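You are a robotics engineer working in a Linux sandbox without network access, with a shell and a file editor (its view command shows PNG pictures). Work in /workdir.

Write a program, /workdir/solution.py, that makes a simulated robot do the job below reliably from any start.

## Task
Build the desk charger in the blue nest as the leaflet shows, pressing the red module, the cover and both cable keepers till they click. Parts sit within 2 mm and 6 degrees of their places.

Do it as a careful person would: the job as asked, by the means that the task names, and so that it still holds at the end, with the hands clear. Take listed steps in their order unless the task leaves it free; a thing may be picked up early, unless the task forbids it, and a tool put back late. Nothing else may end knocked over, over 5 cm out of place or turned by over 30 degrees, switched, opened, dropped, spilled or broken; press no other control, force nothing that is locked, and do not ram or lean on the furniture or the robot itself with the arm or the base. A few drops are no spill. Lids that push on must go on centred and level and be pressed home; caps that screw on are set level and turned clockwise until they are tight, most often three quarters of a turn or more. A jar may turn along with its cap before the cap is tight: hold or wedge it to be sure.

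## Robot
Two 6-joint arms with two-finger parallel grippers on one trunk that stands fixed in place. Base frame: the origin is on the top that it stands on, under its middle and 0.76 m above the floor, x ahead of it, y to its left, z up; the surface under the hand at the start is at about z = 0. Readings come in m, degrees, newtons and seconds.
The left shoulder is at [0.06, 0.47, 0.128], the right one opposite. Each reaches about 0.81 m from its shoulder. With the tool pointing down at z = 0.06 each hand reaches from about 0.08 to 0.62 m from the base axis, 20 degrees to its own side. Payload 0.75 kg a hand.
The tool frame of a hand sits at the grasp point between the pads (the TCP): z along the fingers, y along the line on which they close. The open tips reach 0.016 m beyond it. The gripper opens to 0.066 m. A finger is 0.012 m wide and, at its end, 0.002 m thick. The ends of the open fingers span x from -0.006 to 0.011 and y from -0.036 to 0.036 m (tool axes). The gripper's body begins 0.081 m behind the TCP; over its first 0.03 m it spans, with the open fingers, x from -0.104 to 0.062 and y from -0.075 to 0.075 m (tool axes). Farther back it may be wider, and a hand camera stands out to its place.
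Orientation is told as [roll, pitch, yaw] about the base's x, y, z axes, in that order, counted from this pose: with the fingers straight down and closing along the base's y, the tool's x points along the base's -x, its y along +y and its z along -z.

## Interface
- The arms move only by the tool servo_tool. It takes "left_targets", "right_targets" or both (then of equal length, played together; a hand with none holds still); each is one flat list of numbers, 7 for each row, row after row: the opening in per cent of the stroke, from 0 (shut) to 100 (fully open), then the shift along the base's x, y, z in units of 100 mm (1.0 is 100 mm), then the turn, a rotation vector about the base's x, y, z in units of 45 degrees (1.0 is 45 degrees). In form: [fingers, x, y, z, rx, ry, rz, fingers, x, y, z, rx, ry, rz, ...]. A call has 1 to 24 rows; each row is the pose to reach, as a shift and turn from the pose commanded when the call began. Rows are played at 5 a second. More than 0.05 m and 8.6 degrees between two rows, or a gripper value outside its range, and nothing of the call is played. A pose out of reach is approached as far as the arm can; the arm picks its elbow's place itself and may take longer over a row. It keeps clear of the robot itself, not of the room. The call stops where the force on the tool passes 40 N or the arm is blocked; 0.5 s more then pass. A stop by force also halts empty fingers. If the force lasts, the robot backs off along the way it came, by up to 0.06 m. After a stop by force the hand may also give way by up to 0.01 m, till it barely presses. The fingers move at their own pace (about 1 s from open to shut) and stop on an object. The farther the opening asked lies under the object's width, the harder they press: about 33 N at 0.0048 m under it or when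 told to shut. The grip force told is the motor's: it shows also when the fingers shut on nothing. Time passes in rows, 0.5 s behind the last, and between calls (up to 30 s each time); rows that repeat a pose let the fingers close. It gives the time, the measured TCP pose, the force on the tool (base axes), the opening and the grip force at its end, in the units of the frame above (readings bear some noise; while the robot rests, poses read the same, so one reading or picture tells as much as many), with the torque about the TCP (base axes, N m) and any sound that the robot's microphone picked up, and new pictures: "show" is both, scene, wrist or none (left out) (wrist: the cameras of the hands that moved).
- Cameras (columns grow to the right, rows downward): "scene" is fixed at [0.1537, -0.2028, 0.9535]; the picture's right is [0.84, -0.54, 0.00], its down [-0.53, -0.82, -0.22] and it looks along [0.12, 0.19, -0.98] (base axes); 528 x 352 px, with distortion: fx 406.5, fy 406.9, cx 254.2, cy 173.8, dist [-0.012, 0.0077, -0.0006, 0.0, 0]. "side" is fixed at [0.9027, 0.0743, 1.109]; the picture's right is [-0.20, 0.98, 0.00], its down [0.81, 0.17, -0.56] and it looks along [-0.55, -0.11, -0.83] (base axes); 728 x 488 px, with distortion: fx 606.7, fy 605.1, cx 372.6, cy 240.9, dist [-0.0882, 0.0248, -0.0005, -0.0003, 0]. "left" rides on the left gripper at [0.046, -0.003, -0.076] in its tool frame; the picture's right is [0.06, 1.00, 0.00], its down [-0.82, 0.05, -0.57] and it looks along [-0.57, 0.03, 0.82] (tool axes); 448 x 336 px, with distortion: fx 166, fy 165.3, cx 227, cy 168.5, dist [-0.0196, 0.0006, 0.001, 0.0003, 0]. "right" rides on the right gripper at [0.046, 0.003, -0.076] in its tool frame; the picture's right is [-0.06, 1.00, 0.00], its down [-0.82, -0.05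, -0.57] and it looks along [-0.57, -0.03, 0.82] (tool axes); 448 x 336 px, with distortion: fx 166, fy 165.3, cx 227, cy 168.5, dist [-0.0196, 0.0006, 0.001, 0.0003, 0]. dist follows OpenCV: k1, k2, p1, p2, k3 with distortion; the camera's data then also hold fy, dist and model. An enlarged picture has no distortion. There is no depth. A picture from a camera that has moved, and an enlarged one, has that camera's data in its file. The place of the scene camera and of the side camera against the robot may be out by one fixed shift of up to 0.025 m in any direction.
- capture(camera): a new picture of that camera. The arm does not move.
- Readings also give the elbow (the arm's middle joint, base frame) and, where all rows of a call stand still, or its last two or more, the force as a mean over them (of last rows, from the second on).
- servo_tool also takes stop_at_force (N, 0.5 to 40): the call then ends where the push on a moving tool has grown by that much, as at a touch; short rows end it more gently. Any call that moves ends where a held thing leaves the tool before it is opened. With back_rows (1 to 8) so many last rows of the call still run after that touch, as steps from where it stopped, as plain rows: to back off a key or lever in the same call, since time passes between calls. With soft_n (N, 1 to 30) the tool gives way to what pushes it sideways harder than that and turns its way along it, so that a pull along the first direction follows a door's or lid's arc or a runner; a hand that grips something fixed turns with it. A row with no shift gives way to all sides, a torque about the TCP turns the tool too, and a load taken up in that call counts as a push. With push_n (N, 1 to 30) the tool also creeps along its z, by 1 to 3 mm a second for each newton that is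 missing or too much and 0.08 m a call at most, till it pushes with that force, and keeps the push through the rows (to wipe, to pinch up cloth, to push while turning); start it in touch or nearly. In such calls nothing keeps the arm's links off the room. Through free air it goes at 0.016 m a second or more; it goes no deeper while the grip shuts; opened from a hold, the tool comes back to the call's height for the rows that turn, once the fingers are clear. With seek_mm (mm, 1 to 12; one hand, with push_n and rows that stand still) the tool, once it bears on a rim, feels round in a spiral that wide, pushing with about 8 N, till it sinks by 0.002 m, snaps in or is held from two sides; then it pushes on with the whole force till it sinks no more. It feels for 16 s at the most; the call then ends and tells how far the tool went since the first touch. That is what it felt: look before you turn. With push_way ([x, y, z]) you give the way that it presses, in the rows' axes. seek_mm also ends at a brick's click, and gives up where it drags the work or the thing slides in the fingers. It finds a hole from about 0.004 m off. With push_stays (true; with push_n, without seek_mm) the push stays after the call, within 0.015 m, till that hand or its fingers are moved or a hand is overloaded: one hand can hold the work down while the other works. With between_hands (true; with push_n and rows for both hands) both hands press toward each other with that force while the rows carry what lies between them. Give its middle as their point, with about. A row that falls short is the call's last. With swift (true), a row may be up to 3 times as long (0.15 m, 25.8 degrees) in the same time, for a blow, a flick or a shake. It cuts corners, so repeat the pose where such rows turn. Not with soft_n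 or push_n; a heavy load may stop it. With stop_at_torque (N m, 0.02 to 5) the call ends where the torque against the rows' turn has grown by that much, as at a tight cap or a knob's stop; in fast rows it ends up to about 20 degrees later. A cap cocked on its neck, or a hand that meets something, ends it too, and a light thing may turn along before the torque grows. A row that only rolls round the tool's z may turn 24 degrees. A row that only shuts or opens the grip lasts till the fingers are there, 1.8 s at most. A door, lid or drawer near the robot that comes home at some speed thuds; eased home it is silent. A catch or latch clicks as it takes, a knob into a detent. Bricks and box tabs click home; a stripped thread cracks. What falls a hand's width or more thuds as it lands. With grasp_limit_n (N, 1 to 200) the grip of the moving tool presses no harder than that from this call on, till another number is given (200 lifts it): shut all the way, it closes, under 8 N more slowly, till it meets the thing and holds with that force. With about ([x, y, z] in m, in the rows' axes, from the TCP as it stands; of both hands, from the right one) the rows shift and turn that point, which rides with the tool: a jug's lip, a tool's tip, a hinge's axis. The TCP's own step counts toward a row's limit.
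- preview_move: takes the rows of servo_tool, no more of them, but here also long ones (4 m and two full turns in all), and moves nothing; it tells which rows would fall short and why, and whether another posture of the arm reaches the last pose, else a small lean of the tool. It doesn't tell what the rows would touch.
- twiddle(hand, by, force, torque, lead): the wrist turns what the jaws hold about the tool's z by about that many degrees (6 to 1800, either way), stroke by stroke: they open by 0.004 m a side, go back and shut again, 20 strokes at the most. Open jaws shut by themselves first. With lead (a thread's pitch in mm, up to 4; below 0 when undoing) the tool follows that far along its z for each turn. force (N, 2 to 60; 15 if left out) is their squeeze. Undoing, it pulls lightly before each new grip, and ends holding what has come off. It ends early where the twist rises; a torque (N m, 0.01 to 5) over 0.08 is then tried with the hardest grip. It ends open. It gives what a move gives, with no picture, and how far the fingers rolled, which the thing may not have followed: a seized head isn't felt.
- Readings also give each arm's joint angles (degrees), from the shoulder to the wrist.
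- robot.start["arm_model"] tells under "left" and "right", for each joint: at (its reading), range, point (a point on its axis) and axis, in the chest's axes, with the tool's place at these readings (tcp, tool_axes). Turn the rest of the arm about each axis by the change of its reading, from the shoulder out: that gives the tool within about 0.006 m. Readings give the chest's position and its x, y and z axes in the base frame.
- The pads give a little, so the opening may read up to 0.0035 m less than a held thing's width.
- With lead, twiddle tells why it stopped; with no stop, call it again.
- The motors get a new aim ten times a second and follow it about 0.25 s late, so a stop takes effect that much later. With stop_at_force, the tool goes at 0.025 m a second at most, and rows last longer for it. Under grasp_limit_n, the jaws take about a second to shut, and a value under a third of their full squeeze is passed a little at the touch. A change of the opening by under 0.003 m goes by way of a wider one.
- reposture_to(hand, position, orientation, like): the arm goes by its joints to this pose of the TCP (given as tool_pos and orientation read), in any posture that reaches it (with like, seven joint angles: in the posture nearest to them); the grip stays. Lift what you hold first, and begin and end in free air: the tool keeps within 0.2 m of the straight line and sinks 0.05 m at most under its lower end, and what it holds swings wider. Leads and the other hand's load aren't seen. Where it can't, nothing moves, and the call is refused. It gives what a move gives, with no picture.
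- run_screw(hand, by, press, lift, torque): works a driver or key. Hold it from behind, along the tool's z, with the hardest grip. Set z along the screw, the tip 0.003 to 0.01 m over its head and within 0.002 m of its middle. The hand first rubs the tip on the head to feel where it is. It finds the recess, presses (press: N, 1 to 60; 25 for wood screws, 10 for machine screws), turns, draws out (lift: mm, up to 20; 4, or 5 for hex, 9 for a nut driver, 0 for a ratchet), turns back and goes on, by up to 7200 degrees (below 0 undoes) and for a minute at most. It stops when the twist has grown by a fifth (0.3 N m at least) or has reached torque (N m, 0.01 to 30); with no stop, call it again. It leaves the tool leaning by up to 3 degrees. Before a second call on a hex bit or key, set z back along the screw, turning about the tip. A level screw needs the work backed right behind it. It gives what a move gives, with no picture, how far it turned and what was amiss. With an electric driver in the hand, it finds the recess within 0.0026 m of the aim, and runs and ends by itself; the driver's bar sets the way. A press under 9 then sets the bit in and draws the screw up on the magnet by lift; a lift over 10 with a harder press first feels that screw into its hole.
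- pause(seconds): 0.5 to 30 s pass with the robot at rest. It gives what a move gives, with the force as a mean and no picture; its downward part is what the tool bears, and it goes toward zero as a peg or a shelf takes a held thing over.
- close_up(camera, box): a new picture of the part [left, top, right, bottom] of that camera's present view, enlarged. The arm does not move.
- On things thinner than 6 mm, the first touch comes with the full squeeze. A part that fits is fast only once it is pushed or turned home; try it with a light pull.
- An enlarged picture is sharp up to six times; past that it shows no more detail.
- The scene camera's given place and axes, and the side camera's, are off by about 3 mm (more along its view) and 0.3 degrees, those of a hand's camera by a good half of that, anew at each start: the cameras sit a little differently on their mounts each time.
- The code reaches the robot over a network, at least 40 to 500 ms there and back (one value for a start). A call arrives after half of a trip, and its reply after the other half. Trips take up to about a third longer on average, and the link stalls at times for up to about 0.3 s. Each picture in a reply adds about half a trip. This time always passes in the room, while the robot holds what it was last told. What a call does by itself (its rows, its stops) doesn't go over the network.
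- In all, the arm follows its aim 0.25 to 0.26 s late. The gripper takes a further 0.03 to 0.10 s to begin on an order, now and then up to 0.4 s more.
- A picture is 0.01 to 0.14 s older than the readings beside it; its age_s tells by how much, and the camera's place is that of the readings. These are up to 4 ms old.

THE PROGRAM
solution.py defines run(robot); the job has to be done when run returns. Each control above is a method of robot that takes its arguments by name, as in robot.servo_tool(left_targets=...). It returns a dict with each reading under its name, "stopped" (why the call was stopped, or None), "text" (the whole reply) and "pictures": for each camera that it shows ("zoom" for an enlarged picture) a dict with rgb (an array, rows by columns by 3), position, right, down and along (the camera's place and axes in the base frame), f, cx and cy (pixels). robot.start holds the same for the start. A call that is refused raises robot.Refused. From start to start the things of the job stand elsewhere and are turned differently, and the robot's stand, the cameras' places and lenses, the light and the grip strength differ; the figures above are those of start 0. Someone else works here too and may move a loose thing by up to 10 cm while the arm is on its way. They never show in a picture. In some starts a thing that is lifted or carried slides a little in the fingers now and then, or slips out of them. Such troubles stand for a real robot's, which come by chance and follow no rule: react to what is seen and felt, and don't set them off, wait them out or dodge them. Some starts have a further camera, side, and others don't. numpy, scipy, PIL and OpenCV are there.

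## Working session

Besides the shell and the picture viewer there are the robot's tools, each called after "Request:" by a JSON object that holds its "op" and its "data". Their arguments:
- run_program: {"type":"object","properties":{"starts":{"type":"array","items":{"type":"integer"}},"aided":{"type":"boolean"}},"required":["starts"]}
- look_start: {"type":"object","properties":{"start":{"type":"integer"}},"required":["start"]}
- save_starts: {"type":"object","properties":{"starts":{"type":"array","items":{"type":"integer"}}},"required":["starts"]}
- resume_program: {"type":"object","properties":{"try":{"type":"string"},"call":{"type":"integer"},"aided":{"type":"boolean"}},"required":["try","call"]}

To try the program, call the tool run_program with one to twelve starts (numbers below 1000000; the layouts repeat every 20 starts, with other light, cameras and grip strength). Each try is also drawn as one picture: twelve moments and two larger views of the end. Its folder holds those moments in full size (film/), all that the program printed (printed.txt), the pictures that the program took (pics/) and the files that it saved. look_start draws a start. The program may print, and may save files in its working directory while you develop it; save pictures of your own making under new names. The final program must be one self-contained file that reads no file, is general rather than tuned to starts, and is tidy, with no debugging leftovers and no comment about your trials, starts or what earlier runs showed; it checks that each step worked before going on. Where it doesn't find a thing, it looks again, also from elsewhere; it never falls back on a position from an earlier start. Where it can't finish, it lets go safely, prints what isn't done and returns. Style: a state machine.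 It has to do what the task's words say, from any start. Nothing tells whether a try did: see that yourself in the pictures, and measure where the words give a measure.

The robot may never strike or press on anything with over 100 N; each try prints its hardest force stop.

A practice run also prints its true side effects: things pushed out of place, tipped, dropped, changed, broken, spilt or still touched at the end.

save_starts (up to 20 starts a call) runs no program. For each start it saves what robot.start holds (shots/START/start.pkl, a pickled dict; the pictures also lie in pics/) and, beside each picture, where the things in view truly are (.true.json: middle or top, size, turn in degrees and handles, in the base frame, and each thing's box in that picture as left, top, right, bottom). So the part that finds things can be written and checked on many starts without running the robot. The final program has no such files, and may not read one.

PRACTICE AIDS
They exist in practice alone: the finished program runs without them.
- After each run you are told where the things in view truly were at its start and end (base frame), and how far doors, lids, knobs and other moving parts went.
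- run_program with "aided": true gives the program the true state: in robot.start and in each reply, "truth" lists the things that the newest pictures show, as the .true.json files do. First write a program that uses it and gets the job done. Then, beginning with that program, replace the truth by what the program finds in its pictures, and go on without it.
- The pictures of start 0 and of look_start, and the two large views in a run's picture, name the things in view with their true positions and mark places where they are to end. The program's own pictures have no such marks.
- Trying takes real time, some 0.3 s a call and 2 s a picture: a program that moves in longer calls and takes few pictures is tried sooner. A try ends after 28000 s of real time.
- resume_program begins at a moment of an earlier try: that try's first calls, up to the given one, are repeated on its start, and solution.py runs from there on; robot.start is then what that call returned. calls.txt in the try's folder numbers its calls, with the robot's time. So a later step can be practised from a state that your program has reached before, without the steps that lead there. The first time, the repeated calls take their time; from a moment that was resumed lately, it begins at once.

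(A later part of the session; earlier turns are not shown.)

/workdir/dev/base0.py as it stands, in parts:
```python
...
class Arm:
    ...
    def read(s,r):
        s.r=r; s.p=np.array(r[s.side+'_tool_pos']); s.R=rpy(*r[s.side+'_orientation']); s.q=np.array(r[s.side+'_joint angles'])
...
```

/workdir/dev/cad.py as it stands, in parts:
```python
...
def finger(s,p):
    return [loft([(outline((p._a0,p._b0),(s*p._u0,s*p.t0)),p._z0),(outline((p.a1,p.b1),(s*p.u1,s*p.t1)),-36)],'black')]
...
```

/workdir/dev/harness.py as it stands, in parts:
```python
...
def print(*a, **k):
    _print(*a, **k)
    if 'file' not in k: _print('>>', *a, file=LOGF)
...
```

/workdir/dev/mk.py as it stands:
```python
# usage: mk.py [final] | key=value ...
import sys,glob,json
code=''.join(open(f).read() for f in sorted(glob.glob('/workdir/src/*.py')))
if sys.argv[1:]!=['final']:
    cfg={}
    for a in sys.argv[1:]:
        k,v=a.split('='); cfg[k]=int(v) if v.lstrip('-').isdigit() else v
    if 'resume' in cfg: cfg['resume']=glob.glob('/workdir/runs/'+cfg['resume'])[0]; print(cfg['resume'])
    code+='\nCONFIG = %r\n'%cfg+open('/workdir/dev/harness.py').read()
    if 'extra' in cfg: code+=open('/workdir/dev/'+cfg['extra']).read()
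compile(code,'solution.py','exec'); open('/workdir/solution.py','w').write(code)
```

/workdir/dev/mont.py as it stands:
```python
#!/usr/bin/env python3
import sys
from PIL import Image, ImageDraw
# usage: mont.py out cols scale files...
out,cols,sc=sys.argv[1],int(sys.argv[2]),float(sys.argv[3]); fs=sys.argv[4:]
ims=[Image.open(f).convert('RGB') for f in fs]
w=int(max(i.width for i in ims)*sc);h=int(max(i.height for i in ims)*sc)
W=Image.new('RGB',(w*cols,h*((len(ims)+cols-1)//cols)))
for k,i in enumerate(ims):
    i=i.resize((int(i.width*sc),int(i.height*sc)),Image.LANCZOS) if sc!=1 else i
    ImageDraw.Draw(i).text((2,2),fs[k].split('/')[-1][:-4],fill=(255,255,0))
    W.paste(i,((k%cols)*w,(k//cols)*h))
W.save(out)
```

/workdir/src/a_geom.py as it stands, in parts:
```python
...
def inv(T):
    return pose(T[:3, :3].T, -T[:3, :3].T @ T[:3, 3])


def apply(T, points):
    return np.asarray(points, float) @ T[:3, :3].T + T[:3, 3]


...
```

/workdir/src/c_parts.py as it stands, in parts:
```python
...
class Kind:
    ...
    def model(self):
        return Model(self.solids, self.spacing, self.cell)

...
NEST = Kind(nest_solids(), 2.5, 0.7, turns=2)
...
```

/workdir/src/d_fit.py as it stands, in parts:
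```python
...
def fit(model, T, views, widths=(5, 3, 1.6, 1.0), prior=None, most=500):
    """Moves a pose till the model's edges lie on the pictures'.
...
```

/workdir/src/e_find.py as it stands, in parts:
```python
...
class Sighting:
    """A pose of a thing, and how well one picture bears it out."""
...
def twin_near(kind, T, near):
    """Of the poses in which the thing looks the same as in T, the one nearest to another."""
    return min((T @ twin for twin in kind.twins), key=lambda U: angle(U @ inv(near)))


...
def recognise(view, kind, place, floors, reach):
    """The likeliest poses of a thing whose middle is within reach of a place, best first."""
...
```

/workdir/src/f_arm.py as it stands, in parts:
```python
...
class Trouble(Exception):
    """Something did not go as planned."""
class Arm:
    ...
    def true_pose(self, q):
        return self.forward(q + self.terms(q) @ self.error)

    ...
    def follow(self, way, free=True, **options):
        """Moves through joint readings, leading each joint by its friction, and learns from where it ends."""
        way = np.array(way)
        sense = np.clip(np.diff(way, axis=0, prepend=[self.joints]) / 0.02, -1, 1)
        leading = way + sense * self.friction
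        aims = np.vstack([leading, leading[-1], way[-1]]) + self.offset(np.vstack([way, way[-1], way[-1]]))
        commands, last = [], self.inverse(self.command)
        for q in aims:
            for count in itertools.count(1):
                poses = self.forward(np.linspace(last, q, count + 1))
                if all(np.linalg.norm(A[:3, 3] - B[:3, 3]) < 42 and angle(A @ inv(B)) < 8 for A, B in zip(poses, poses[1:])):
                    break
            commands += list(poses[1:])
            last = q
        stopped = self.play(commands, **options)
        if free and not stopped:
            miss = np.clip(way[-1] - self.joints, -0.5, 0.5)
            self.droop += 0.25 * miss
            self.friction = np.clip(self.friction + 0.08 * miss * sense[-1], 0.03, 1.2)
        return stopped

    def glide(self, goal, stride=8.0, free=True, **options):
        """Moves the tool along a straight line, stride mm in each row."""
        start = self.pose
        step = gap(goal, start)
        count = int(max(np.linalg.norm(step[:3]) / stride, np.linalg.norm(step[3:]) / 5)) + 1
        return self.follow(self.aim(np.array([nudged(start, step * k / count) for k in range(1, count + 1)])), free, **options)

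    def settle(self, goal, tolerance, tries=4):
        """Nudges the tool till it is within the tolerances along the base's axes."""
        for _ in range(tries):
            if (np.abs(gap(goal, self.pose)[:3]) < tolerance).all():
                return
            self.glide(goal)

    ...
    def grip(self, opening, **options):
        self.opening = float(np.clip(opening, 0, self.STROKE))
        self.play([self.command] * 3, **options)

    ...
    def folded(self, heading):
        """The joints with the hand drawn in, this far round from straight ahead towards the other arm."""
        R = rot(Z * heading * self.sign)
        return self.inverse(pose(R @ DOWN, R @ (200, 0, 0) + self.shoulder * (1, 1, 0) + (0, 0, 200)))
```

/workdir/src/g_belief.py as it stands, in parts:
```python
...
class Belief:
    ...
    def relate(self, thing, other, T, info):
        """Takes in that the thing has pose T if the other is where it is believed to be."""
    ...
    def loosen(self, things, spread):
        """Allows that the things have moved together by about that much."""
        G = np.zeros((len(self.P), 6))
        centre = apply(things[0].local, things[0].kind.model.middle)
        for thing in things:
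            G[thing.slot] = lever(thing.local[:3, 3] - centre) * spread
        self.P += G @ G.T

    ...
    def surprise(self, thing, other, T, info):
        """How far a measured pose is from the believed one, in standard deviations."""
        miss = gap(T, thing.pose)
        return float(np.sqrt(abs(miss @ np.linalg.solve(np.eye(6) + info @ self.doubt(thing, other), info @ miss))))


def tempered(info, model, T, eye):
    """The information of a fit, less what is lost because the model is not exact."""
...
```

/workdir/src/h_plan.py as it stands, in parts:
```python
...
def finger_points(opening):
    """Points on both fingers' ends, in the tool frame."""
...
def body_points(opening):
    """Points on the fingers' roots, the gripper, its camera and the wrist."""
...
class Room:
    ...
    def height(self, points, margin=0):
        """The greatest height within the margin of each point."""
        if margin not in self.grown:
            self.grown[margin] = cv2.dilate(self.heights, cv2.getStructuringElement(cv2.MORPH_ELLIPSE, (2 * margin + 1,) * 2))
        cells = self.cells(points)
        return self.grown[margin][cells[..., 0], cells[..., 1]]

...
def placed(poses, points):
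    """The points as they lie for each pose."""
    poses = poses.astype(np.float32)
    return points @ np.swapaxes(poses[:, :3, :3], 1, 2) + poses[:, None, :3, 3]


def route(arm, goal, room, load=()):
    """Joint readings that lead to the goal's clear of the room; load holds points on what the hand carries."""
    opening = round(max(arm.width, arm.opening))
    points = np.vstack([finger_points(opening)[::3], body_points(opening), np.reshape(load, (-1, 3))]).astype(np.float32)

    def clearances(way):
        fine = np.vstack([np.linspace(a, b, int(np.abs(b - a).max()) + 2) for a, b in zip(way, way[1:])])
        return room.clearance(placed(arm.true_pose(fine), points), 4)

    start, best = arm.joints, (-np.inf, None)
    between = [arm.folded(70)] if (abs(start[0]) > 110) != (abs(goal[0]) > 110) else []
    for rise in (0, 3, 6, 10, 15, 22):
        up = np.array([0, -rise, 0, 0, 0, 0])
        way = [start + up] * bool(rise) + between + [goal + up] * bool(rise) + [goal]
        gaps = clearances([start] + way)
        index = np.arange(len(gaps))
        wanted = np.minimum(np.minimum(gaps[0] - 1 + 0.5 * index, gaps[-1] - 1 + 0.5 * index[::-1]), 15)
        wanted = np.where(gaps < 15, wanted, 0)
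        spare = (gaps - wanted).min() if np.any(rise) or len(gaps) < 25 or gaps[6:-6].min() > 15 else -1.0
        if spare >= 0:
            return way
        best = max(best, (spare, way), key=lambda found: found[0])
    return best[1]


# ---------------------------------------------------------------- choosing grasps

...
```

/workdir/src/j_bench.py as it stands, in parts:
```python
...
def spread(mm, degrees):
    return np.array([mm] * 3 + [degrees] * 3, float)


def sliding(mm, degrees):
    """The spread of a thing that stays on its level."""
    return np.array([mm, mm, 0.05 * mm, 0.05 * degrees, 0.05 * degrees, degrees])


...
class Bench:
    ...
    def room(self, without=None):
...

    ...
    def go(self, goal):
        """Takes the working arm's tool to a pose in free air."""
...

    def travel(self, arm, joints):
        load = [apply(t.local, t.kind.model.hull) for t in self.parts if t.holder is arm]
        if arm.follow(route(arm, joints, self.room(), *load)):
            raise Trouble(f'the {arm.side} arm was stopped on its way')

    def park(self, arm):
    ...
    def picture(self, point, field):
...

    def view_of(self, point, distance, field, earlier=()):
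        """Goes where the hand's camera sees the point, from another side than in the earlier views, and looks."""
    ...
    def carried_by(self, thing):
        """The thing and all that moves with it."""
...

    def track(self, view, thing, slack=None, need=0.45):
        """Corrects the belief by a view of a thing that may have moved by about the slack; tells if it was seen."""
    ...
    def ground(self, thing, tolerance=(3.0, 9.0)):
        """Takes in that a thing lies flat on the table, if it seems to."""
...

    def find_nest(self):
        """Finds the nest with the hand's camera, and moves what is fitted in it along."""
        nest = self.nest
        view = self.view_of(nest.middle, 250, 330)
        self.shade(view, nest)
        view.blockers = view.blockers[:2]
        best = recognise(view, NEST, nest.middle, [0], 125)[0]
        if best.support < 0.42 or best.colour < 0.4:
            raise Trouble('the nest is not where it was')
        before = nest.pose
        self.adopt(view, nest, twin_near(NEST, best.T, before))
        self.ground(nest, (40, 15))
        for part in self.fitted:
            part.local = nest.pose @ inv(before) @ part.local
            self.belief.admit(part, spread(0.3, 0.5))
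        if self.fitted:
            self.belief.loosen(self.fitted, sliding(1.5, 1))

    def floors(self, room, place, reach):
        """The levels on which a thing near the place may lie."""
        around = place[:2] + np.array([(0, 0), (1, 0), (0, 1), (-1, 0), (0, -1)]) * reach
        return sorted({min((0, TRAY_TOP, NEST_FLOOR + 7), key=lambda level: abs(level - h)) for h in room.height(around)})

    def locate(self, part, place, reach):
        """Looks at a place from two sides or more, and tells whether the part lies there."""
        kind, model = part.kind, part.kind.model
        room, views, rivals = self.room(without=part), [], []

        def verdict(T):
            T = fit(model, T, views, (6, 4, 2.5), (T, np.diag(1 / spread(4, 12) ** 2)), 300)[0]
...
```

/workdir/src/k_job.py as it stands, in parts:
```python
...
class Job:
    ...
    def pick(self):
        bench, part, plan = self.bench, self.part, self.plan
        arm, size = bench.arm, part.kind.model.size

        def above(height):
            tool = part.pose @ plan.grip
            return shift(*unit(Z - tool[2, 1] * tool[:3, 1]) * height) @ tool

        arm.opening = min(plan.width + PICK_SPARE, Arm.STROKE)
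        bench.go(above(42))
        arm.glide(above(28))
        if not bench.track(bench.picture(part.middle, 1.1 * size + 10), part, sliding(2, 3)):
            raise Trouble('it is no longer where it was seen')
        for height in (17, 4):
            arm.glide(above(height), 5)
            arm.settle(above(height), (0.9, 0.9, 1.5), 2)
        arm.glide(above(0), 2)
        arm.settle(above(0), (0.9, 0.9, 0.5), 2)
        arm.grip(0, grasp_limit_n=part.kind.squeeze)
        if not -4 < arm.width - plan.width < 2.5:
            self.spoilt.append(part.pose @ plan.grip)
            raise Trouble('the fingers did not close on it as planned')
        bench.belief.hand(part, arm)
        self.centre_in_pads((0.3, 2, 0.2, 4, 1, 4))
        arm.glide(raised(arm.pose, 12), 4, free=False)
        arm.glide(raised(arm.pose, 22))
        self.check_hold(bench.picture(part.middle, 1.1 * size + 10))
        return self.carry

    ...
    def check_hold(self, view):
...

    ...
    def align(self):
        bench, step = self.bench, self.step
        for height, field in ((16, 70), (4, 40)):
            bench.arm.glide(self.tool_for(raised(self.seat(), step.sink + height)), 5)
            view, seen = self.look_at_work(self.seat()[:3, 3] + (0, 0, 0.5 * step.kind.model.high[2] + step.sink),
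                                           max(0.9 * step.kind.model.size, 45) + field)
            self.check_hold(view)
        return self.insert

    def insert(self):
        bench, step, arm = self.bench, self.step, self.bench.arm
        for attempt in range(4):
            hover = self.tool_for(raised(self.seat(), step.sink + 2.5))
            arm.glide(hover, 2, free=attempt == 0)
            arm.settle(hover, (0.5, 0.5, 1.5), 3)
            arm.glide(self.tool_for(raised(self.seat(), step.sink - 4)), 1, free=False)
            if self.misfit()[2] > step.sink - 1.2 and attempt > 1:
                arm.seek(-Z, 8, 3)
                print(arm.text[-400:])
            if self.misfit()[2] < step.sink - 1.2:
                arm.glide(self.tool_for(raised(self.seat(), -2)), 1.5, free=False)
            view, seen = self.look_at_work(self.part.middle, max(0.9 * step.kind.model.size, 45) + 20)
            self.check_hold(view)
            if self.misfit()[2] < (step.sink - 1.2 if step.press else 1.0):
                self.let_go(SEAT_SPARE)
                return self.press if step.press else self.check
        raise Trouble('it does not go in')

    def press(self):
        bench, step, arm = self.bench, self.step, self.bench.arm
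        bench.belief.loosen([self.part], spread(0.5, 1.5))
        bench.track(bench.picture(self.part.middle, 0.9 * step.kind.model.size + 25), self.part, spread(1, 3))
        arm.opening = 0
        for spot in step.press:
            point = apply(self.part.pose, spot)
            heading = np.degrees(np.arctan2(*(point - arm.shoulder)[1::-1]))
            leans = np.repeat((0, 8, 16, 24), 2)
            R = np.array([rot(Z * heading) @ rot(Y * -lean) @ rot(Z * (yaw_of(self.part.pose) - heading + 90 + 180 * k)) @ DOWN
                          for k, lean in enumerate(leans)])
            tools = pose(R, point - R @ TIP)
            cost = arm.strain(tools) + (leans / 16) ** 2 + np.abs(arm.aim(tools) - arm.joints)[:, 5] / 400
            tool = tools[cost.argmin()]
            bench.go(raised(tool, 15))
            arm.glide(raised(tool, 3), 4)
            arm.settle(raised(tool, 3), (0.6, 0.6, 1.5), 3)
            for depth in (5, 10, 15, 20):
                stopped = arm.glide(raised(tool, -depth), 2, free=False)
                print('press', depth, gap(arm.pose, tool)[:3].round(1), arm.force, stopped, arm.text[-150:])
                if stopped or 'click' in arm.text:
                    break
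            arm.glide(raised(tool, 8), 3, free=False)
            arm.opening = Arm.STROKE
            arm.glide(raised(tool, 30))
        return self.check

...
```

View /workdir/pics/m.png

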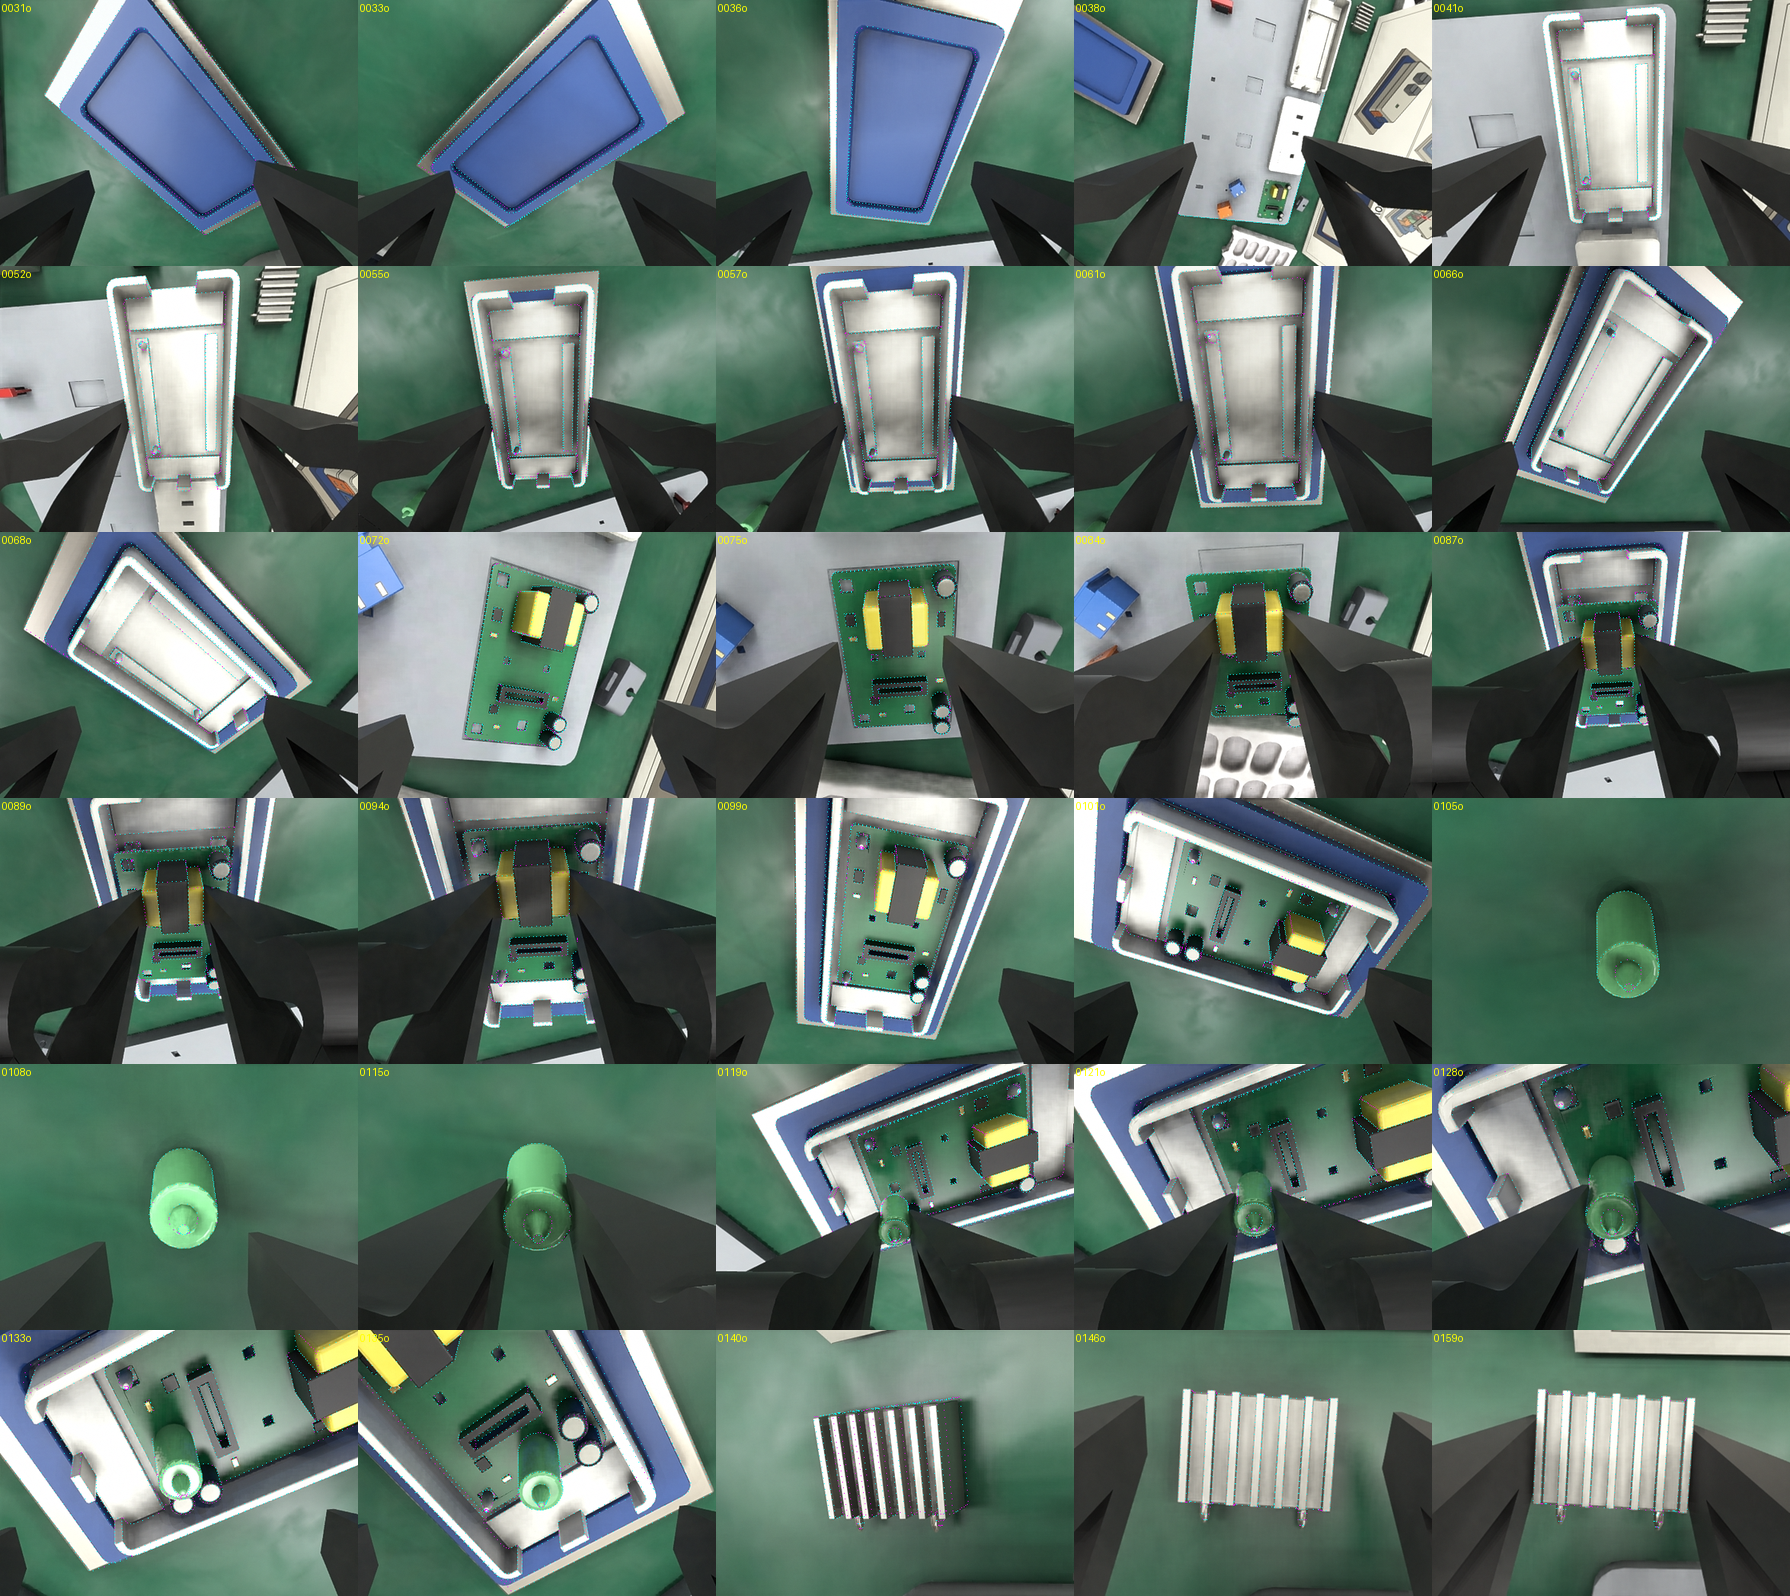

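```bash
cd /workdir; python dev/mont.py pics/m.png 3 1.0 runs/015_start3/v/0177o.png runs/015_start3/v/0187o.png runs/015_start3/v/0190o.png runs/015_start3/v/0192.png $(ls runs/015_start2/v/*.png | grep -v o.png | tail -1) $(ls runs/015_start3/film/* | sed -n 10p); ls runs/015_start3/film; grep "STATE\|misfit" runs/015_start3/log.txt | head -50 | cut -c1-90
```

```text
00_0s.png
01_19s.png
02_49s.png
03_71s.png
04_93s.png
05_117s.png
06_148s.png
07_186s.png
08_239s.png
09_282s.png
10_351s.png
11_433s.png
STATE 0 lower housing survey t=0 real=0
STATE 7 lower housing find t=13 real=8
STATE 24 lower housing choose t=44 real=29
STATE 38 lower housing pick t=74 real=48
STATE 52 lower housing carry t=93 real=63
STATE 53 lower housing align t=96 real=65
STATE 57 lower housing insert t=100 real=70
   misfit [ 0.2   0.22  0.92  0.04 -0.01 -0.11]
   misfit [ 0.2   0.22  0.92  0.04 -0.01 -0.11]
   misfit [-0.16  0.49  0.43  0.12 -0.07 -0.11]
STATE 64 lower housing check t=111 real=77
   misfit [-0.12  0.75  1.23 -0.14  0.11  0.08]
STATE 68 main board find t=117 real=82
STATE 72 main board choose t=123 real=90
STATE 72 main board pick t=123 real=90
STATE 84 main board carry t=141 real=115
STATE 85 main board align t=144 real=120
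STATE 89 main board insert t=148 real=128
   misfit [-0.07 -0.81  5.36 -0.24  0.    0.05]
   misfit [-0.07 -0.81  5.36 -0.24  0.    0.05]
   misfit [-0.43  0.31  0.65  0.04 -0.16  0.01]
STATE 97 main board check t=161 real=146
   misfit [-0.31  0.42  0.21  0.04 -0.21  0.01]
STATE 101 light guide find t=167 real=154
STATE 105 light guide choose t=174 real=162
STATE 105 light guide pick t=174 real=162
STATE 115 light guide carry t=188 real=179
STATE 117 light guide align t=194 real=187
STATE 121 light guide insert t=197 real=195
   misfit [ 0.15 -0.1  -1.01 -0.02 -0.17  0.01]
   misfit [ 0.15 -0.1  -1.01 -0.02 -0.17  0.01]
   misfit [-1.81 -0.67 -1.48  0.04  0.01  0.22]
STATE 131 light guide check t=212 real=217
   misfit [-0.51  0.29 -1.06 -0.04 -0.32 -1.33]
STATE 135 cooling block find t=218 real=225
STATE 140 cooling block choose t=231 real=239
STATE 142 cooling block pick t=241 real=250
STATE 159 cooling block carry t=267 real=279
STATE 161 cooling block put_down t=274 real=289
STATE 167 cooling block find t=283 real=302
STATE 171 cooling block choose t=290 real=311
STATE 173 cooling block pick t=298 real=319
STATE 187 cooling block carry t=320 real=344
STATE 188 cooling block align t=325 real=353
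STATE 192 cooling block insert t=329 real=366
   misfit [25.82  7.38 58.5   4.23 -3.55 -2.61]
   misfit [25.82  7.38 58.5   4.23 -3.55 -2.61]
   misfit [25.81  7.19 57.87  4.23 -3.69 -2.65]
   misfit [26.5   7.45 60.93  4.77 -2.88 -2.77]
   misfit [26.5   7.45 60.93  4.77 -2.88 -2.77]
```

View /workdir/pics/m.png

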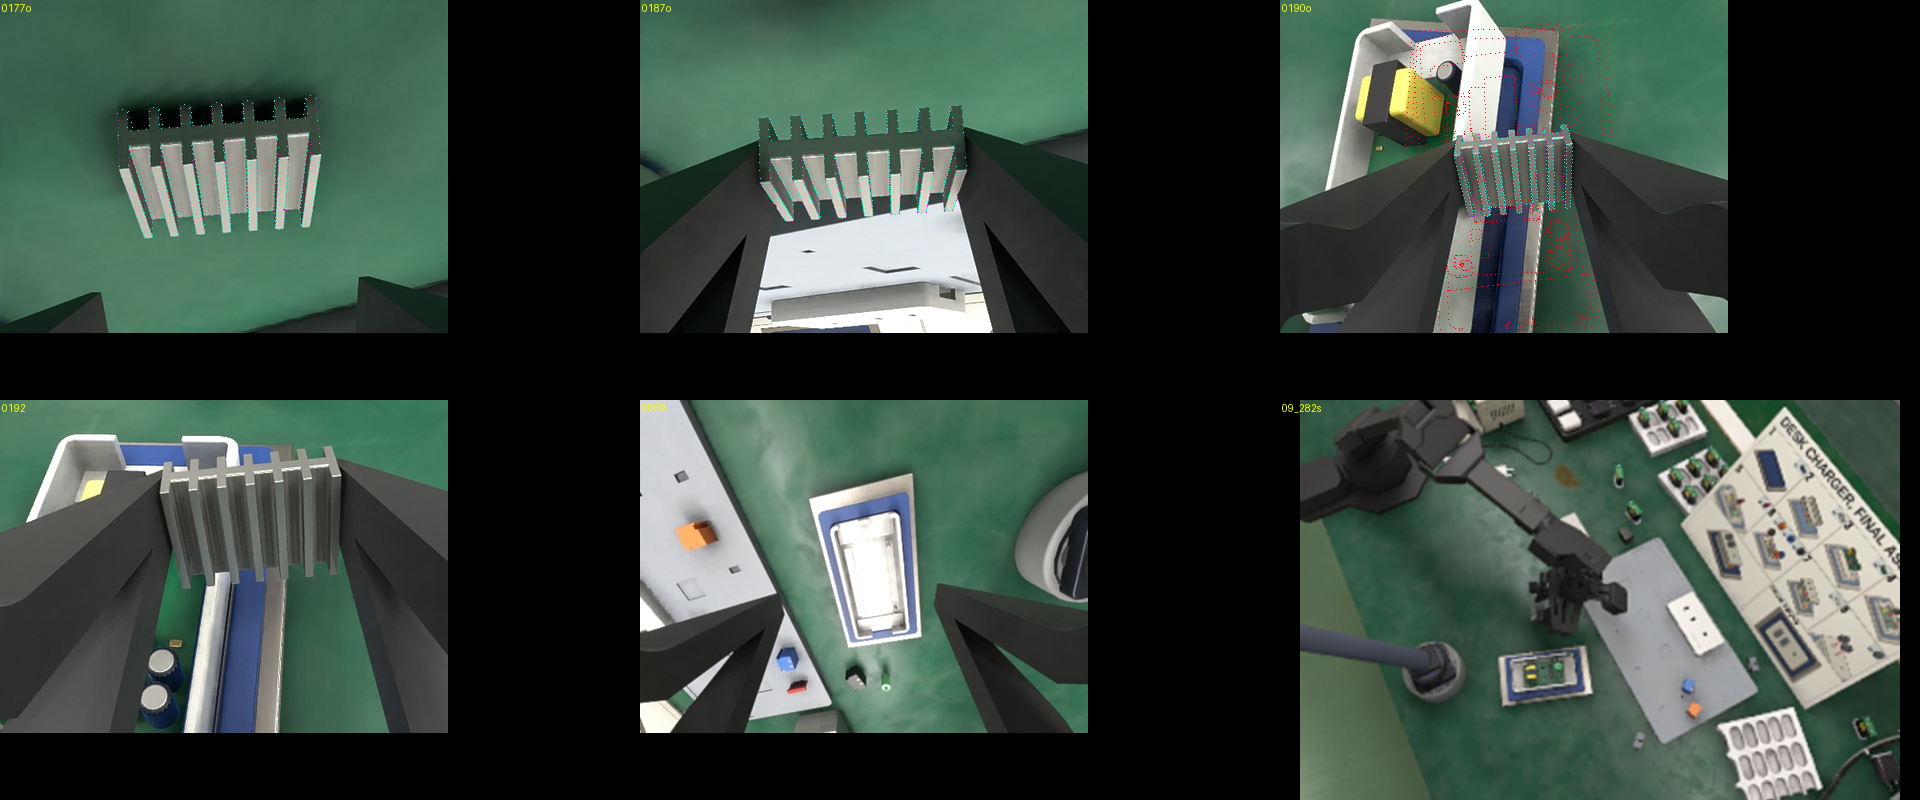

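```bash
cd /workdir; python - <<'E'
def sub(f,a,b):
    s=open(f).read(); assert a in s,(f,a); open(f,'w').write(s.replace(a,b))
def between(f,a,b,new):
    s=open(f).read(); i=s.index(a); j=s.index(b,i) if b else len(s); open(f,'w').write(s[:i]+new+s[j:])
between('src/h_plan.py','def route(','# ---------------------------------------------------------------- choosing','''def route(arm, goal, room, load=()):
    """Joint readings that lead to the goal's, well over all that is in the way; load holds points on what is carried."""
    opening = round(max(arm.width, arm.opening))
    points = np.vstack([finger_points(opening)[::3], body_points(opening), np.reshape(load, (-1, 3))]).astype(np.float32)
    between = [arm.folded(70)] if (abs(arm.joints[0]) > 110) != (abs(goal[0]) > 110) else []
    options = []
    for rises in sorted(itertools.product((0, 2, 4, 7, 10, 14, 20), repeat=2), key=sum):
        first, last = (q - (0, rise, 0, 0, 0, 0) for q, rise in zip((arm.joints, goal), rises))
        corners = [first, *between, last]
        fine = np.vstack([np.linspace(a, b, int(np.abs(b - a).max() / 1.5) + 2) for a, b in zip(corners, corners[1:])])
        world = placed(arm.true_pose(fine), points)
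        fence = room.fence(world).min(1)
        spare = min((world[..., 2] - room.height(world, 10)).min() - 16, fence.min() - min(fence[0] - 2, fence[-1] - 2, 10))
        options.append((spare, [first] * 3 * bool(rises[0]) + between + [last] * 3 * bool(rises[1]) + [goal]))
        if spare >= 0:
            break
    return max(options, key=lambda option: option[0])[1]


''')
sub('src/f_arm.py','''        if free and not stopped:
''','''        if free and stopped:
            raise Trouble(f'the {self.side} hand met something on its way')
        if free:
''')
sub('src/j_bench.py','''        load = [apply(t.local, t.kind.model.hull) for t in self.parts if t.holder is arm]
        if arm.follow(route(arm, joints, self.room(), *load)):
            raise Trouble(f'the {arm.side} arm was stopped on its way')
''','''        load = [apply(t.local, t.kind.model.point[::7]) for t in self.parts if t.holder is arm]
        arm.follow(route(arm, joints, self.room(), *load))
''')
between('src/j_bench.py','    def find_nest(self):','    def floors(','''    def find_nest(self):
        """Finds the nest with the hand's camera, and with it what is fitted in it."""
        nest, belief, camera = self.nest, self.belief, self.arm.camera
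        view = self.view_of(nest.middle, 250, 330)
        fingers = [(finger.kind.model, finger.pose) for finger in self.arm.fingers()]

        def judged(T):
            load = [(part.kind.model, T @ inv(nest.pose) @ part.pose) for part in self.fitted]
            view.blockers = fingers + load
            T, _, info = fit(NEST.model, T, [view], (4, 2.5, 1.6, 1.0))
            return Sighting(view, NEST.model, T), info

        view.blockers = fingers
        rivals = [judged(twin_near(NEST, s.T, nest.pose)) for s in recognise(view, NEST, nest.middle, [0], 125)[:3]]
        best, info = max(rivals, key=lambda rival: rival[0].score)
        if best.support < 0.45 or best.colour < 0.6:
            raise Trouble('the nest is not where it was')
        info = tempered(info, NEST.model, best.T, view.camera[:3, 3])
        if belief.surprise(nest, camera, best.T, info) > 4:
            moved = best.T @ inv(nest.pose)
            for thing in self.carried_by(nest):
                thing.local = moved @ thing.local
            belief.loosen(self.carried_by(nest), spread(30, 10))
            if self.fitted:
                belief.loosen(self.fitted, sliding(1, 0.7))
        belief.relate(nest, camera, best.T, info)
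        self.ground(nest, (40, 15))

''')
between('src/k_job.py','''        bench.go(above(42))''','''        arm.grip(0, grasp''','''        bench.go(above(32))
        if not bench.track(bench.picture(part.middle, 1.1 * size + 12), part, sliding(2, 3)):
            raise Trouble('it is no longer where it was seen')
        arm.glide(above(16), 5)
        arm.settle(above(16), (1.5, 1.5, 3), 2)
        arm.glide(above(0), 3)
        arm.settle(above(0), (1.2, 1.2, 0.7), 3)
''')
sub('src/k_job.py','''            self.check_hold(view)
        return self.insert''','''            if not seen:
                raise Trouble('its place is not where it was')
            self.check_hold(view)
        return self.insert''')
sub('src/k_job.py',"print(arm.text[-400:])","print([l for l in arm.text.split('\\n') if 'first touch' in l or 'sound' in l or 'heard' in l], arm.text[:200])")
sub('src/k_job.py',"arm.text[-150:])","[l for l in arm.text.split('\\n') if 'sound' in l or 'heard' in l or 'click' in l])")
E
python dev/mk.py aided=1
```

```text
(no output)
```

Request:
{"op": "run_program", "data": {"starts": [3,2,7,9], "aided": true}}

```text
start 3: the program ran to its end; ended at 426 s after 244 calls; force stops 0; side effects: desk card is still touched; picture: runs/016_start3/film.png
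truly, at the start (base frame, m): assembly nest middle [0.17, -0.093, 0.011], turned 160.0 degrees; lower housing middle [0.457, -0.01, 0.02], turned -90.0 degrees; main board middle [0.455, -0.25, 0.022], turned -90.0 degrees; mains inlet middle [0.437, 0.086, 0.011], turned -178.0 degrees; blue port block middle [0.384, -0.232, 0.023], turned 130.0 degrees; orange port block middle [0.371, -0.272, 0.023], turned 117.0 degrees; cooling block middle [0.521, 0.049, 0.005], turned -2.0 degrees; light guide middle [0.22, -0.257, 0.016], turned -73.0 degrees; control module middle [0.325, -0.002, 0.018], turned -90.0 degrees; top cover middle [0.457, -0.138, 0.018], turned -90.0 degrees; cable keeper middle [0.512, -0.251, 0.007], turned 164.0 degrees; cable keeper middle [0.262, -0.271, 0.008], turned -48.0 degrees; closing jig middle [0.33, 0.12, 0.021], turned -90.0 degrees; screwed charger board middle [0.475, 0.12, 0.02], turned -80.0 degrees; fitted charger board middle [0.291, 0.234, 0.01], turned -50.0 degrees; charger middle [0.3, 0.242, 0.01], turned -50.0 degrees
truly, at the end (base frame, m): assembly nest middle [0.17, -0.093, 0.011], turned 160.0 degrees; lower housing middle [0.17, -0.093, 0.026], turned -20.0 degrees; main board middle [0.17, -0.092, 0.033], turned -20.0 degrees; mains inlet middle [0.437, 0.086, 0.011], turned -178.0 degrees; blue port block middle [0.384, -0.232, 0.023], turned 130.0 degrees; orange port block middle [0.371, -0.272, 0.023], turned 117.0 degrees; cooling block middle [0.169, -0.092, 0.033], turned 160.0 degrees; light guide middle [0.196, -0.098, 0.036], turned 155.0 degrees; control module middle [0.183, -0.094, 0.039], turned -22.0 degrees; top cover middle [0.457, -0.138, 0.018], turned -90.0 degrees; cable keeper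 middle [0.512, -0.251, 0.007], turned 164.0 degrees; cable keeper middle [0.262, -0.271, 0.008], turned -48.0 degrees; kit tray middle [0.395, -0.122, 0.006], turned -90.0 degrees; closing jig middle [0.33, 0.12, 0.021], turned -90.0 degrees; fitted charger board middle [0.291, 0.234, 0.01], turned -50.0 degrees; charger middle [0.3, 0.242, 0.01], turned -50.0 degrees
truly, parts that move: tester power button slides from 0 (shut) to 3 (open) mm: -0 at the start, -0 to -0 on the way, -0 at the end; test button slides from 0 (shut) to 3 (open) mm: -0 at the start, -0 to -0 on the way, -0 at the end
CHECK lower housing True [-0.39  0.66  1.28 -0.1   0.06  0.04]
CHECK main board True [-0.38  0.44  0.14 -0.02 -0.17 -0.04]
CHECK light guide True [-0.53 -0.4  -0.47 -0.1  -0.    0.53]
CHECK cooling block True [-0.16  0.37 -0.39  0.18  0.03  0.13]
['the right tool went since the first touch: [0.0013, -0.0026, -0.0049]'] clock: 414.1
left_tool_pos: [-0.1101, 0.3703, 0.1999]
left_orientation: [-0.1, 0.0, -149.9]
left_ft_force: [0.1, -0.7, -0.3]
left_mean force: [0.09, -0.06, -0.01]
left_ft_torque: [-0.01, -0.01, -0.04]
red module: it does not go in
END done 4 calls 244 t=426 real=530 cpu=34

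start 2: the program ran to its end; ended at 63 s after 34 calls; force stops 0; side effects: none; picture: runs/016_start2/film.png
truly, at the start (base frame, m): assembly nest middle [0.19, -0.014, 0.011], turned -95.0 degrees; lower housing middle [0.42, 0.107, 0.022], turned -104.0 degrees; main board middle [0.426, -0.16, 0.023], turned -38.0 degrees; mains inlet middle [0.247, 0.112, 0.011], turned -165.0 degrees; blue port block middle [0.316, 0.051, 0.023], turned -9.0 degrees; orange port block middle [0.334, -0.099, 0.023], turned -91.0 degrees; cooling block middle [0.297, -0.211, 0.005], turned -98.0 degrees; light guide middle [0.209, 0.125, 0.016], turned -65.0 degrees; control module middle [0.325, 0.098, 0.018], turned -90.0 degrees; top cover middle [0.457, -0.038, 0.018], turned -90.0 degrees; cable keeper middle [0.494, 0.103, 0.02], turned 88.0 degrees; cable keeper middle [0.395, -0.014, 0.02], turned 84.0 degrees; kit tray middle [0.395, -0.022, 0.006], turned -90.0 degrees; closing jig middle [0.33, 0.22, 0.021], turned -90.0 degrees; torn foam tray middle [0.446, -0.294, 0.01], turned -105.0 degrees; screwed charger board middle [0.475, 0.22, 0.02], turned -80.0 degrees
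truly, at the end (base frame, m): assembly nest middle [0.19, -0.014, 0.011], turned -95.0 degrees; lower housing middle [0.347, 0.04, 0.034], turned -103.0 degrees; main board middle [0.426, -0.16, 0.023], turned -38.0 degrees; mains inlet middle [0.247, 0.112, 0.011], turned -165.0 degrees; blue port block middle [0.316, 0.051, 0.023], turned -9.0 degrees; orange port block middle [0.334, -0.099, 0.023], turned -91.0 degrees; cooling block middle [0.297, -0.211, 0.005], turned -98.0 degrees; light guide middle [0.209, 0.125, 0.016], turned -65.0 degrees; control module middle [0.325, 0.098, 0.018], turned -90.0 degrees; top cover middle [0.457, -0.038, 0.018], turned -90.0 degrees; cable keeper middle [0.494, 0.103, 0.02], turned 88.0 degrees; cable keeper middle [0.395, -0.014, 0.02], turned 84.0 degrees; kit tray middle [0.395, -0.022, 0.006], turned -90.0 degrees; closing jig middle [0.33, 0.22, 0.021], turned -90.0 degrees; screwed charger board middle [0.475, 0.22, 0.02], turned -80.0 degrees; fitted charger board middle [0.291, 0.334, 0.01], turned -50.0 degrees
truly, parts that move: feeder side door turns from 0 (shut) to 110 (open) degrees: 0 at the start, 0 to 0 on the way, 0 at the end
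lower housing: the left hand met something on its way
END done 0 calls 34 t=63 real=57 cpu=5

start 7: the program ran to its end; ended at 137 s after 68 calls; force stops 0; side effects: desk shell is still touched; picture: runs/016_start7/film.png
truly, at the start (base frame, m): assembly nest middle [0.179, -0.134, 0.011], turned 105.0 degrees; lower housing middle [0.457, 0.04, 0.02], turned -90.0 degrees; main board middle [0.308, -0.26, 0.02], turned -28.0 degrees; mains inlet middle [0.222, 0.046, 0.011], turned -91.0 degrees; blue port block middle [0.345, -0.148, 0.023], turned -165.0 degrees; orange port block middle [0.346, -0.082, 0.023], turned -73.0 degrees; cooling block middle [0.506, -0.225, 0.012], turned -180.0 degrees; light guide middle [0.177, 0.031, 0.016], turned 112.0 degrees; control module middle [0.325, 0.048, 0.018], turned -90.0 degrees; top cover middle [0.457, -0.088, 0.018], turned -90.0 degrees; cable keeper middle [0.275, 0.092, 0.008], turned 34.0 degrees; cable keeper middle [0.469, -0.186, 0.019], turned -88.0 degrees; closing jig middle [0.33, 0.17, 0.021], turned -90.0 degrees; kit tray middle [0.395, -0.072, 0.006], turned -90.0 degrees; feeder side door middle [0.445, -0.509, 0.271], turned to 0.0 degrees (shut 0.0, open 110.0); screwed charger board middle [0.475, 0.17, 0.02], turned -80.0 degrees
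truly, at the end (base frame, m): assembly nest middle [0.179, -0.134, 0.011], turned 105.0 degrees; lower housing middle [0.178, -0.133, 0.028], turned -76.0 degrees; main board middle [0.308, -0.26, 0.02], turned -28.0 degrees; mains inlet middle [0.222, 0.046, 0.011], turned -91.0 degrees; blue port block middle [0.344, -0.148, 0.023], turned -165.0 degrees; orange port block middle [0.346, -0.082, 0.023], turned -73.0 degrees; cooling block middle [0.506, -0.225, 0.012], turned -180.0 degrees; light guide middle [0.177, 0.031, 0.016], turned 112.0 degrees; control module middle [0.325, 0.048, 0.018], turned -90.0 degrees; top cover middle [0.457, -0.088, 0.018], turned -90.0 degrees; cable keeper middle [0.275, 0.092, 0.008], turned 34.0 degrees; cable keeper middle [0.469, -0.186, 0.019], turned -88.0 degrees; kit tray middle [0.395, -0.072, 0.006], turned -90.0 degrees; torn foam tray middle [0.446, -0.344, 0.01], turned -105.0 degrees; closing jig middle [0.33, 0.17, 0.021], turned -90.0 degrees; electric screwdriver middle [0.268, -0.52, 0.02], turned -33.0 degrees
truly, parts that move: feeder side door turns from 0 (shut) to 110 (open) degrees: 0 at the start, 0 to 0 on the way, 0 at the end; counter reset button slides from 0 (shut) to 3 (open) mm: -0 at the start, -0 to -0 on the way, -0 at the end; tester power button slides from 0 (shut) to 3 (open) mm: -0 at the start, -0 to -0 on the way, -0 at the end
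['the left tool went since the first touch: [-0.0004, -0.0019, -0.0046]'] clock: 134.5
left_tool_pos: [0.1727, -0.1409, 0.0455]
left_orientation: [-2.4, -13.5, -74.4]
left_ft_force: [6.4, -10.1, 14.4]
left_mean force: [-0.2, 2.48, 10.61]
left_ft_torque: [0.42, -0.03, -0.55]
lower housing: it does not go in
END done 0 calls 68 t=136 real=182 cpu=7

start 9: the program ran to its end; ended at 746 s after 379 calls; force stops 0; side effects: desk cover is still touched; picture: runs/016_start9/film.png
truly, at the start (base frame, m): assembly nest middle [0.182, 0.048, 0.011], turned -84.0 degrees; lower housing middle [0.457, 0.19, 0.02], turned -90.0 degrees; main board middle [0.455, -0.05, 0.022], turned -90.0 degrees; mains inlet middle [0.515, -0.073, 0.011], turned -63.0 degrees; blue port block middle [0.34, 0.096, 0.023], turned -159.0 degrees; orange port block middle [0.376, 0.138, 0.023], turned -13.0 degrees; cooling block middle [0.379, -0.042, 0.021], turned -90.0 degrees; light guide middle [0.194, 0.237, 0.016], turned -78.0 degrees; control module middle [0.409, 0.303, 0.003], turned -143.0 degrees; top cover middle [0.457, 0.062, 0.018], turned -90.0 degrees; cable keeper middle [0.237, 0.316, 0.008], turned 63.0 degrees; cable keeper middle [0.343, -0.077, 0.02], turned -147.0 degrees; kit tray middle [0.395, 0.078, 0.006], turned -90.0 degrees; closing jig middle [0.33, 0.32, 0.021], turned -90.0 degrees; screwed charger board middle [0.475, 0.32, 0.02], turned -80.0 degrees; feeder side door middle [0.445, -0.359, 0.271], turned to 0.0 degrees (shut 0.0, open 110.0)
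truly, at the end (base frame, m): assembly nest middle [0.182, 0.048, 0.011], turned -84.0 degrees; lower housing middle [0.182, 0.047, 0.026], turned -85.0 degrees; main board middle [0.182, 0.047, 0.033], turned -85.0 degrees; mains inlet middle [0.177, 0.096, 0.033], turned -85.0 degrees; blue port block middle [0.199, 0.0, 0.033], turned -84.0 degrees; orange port block middle [0.173, -0.002, 0.033], turned -85.0 degrees; cooling block middle [0.182, 0.048, 0.033], turned 95.0 degrees; light guide middle [0.188, 0.021, 0.036], turned -100.0 degrees; control module middle [0.183, 0.034, 0.035], turned 95.0 degrees; top cover middle [0.184, 0.047, 0.059], turned -85.0 degrees; cable keeper middle [0.237, 0.316, 0.008], turned 63.0 degrees; cable keeper middle [0.343, -0.077, 0.02], turned -147.0 degrees; kit tray middle [0.396, 0.078, 0.006], turned -90.0 degrees; closing jig middle [0.33, 0.32, 0.021], turned -90.0 degrees; torn foam tray middle [0.446, -0.194, 0.01], turned -105.0 degrees; screwed charger board middle [0.475, 0.32, 0.02], turned -80.0 degrees
truly, parts that move: feeder side door turns from 0 (shut) to 110 (open) degrees: 0 at the start, 0 to 0 on the way, 0 at the end; direction switch slides from 0 (shut) to 12 (open) mm: 0 at the start, 0 to 0 on the way, 0 at the end
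CHECK lower housing True [ 0.29  0.78  0.28 -0.03 -0.27  0.13]
CHECK main board True [-0.27  0.18  0.4  -0.18 -0.14 -0.02]
CHECK light guide True [ 0.26 -0.44  0.21 -0.45 -0.15  0.71]
CHECK cooling block True [ 0.77 -1.2  -0.13  0.4  -0.86 -0.06]
press 5 [ 0.9  2.1 -0.6] [-0.4 -2.2  1.9] None []
press 10 [ 0.9  3.1 -0.6] [0.9 5.4 7.6] None []
press 15 [ 0.9  3.3 -0.5] [-2.3 -4.7  8.9] None []
press 20 [ 0.9  3.  -0.6] [ -1.3 -10.8   9.1] None []
CHECK red module True [-0.37  0.65 -0.18  0.24  1.05 -0.07]
CHECK mains inlet True [ 0.14 -0.46  0.37 -0.11  0.37 -0.23]
CHECK orange port block True [-0.43  0.2  -0.05  0.22 -0.   -0.09]
CHECK blue port block True [ 0.64  0.21 -0.3   0.42  0.01  0.6 ]
top cover: its place is not where it was
END done 8 calls 379 t=746 real=850 cpu=48
```

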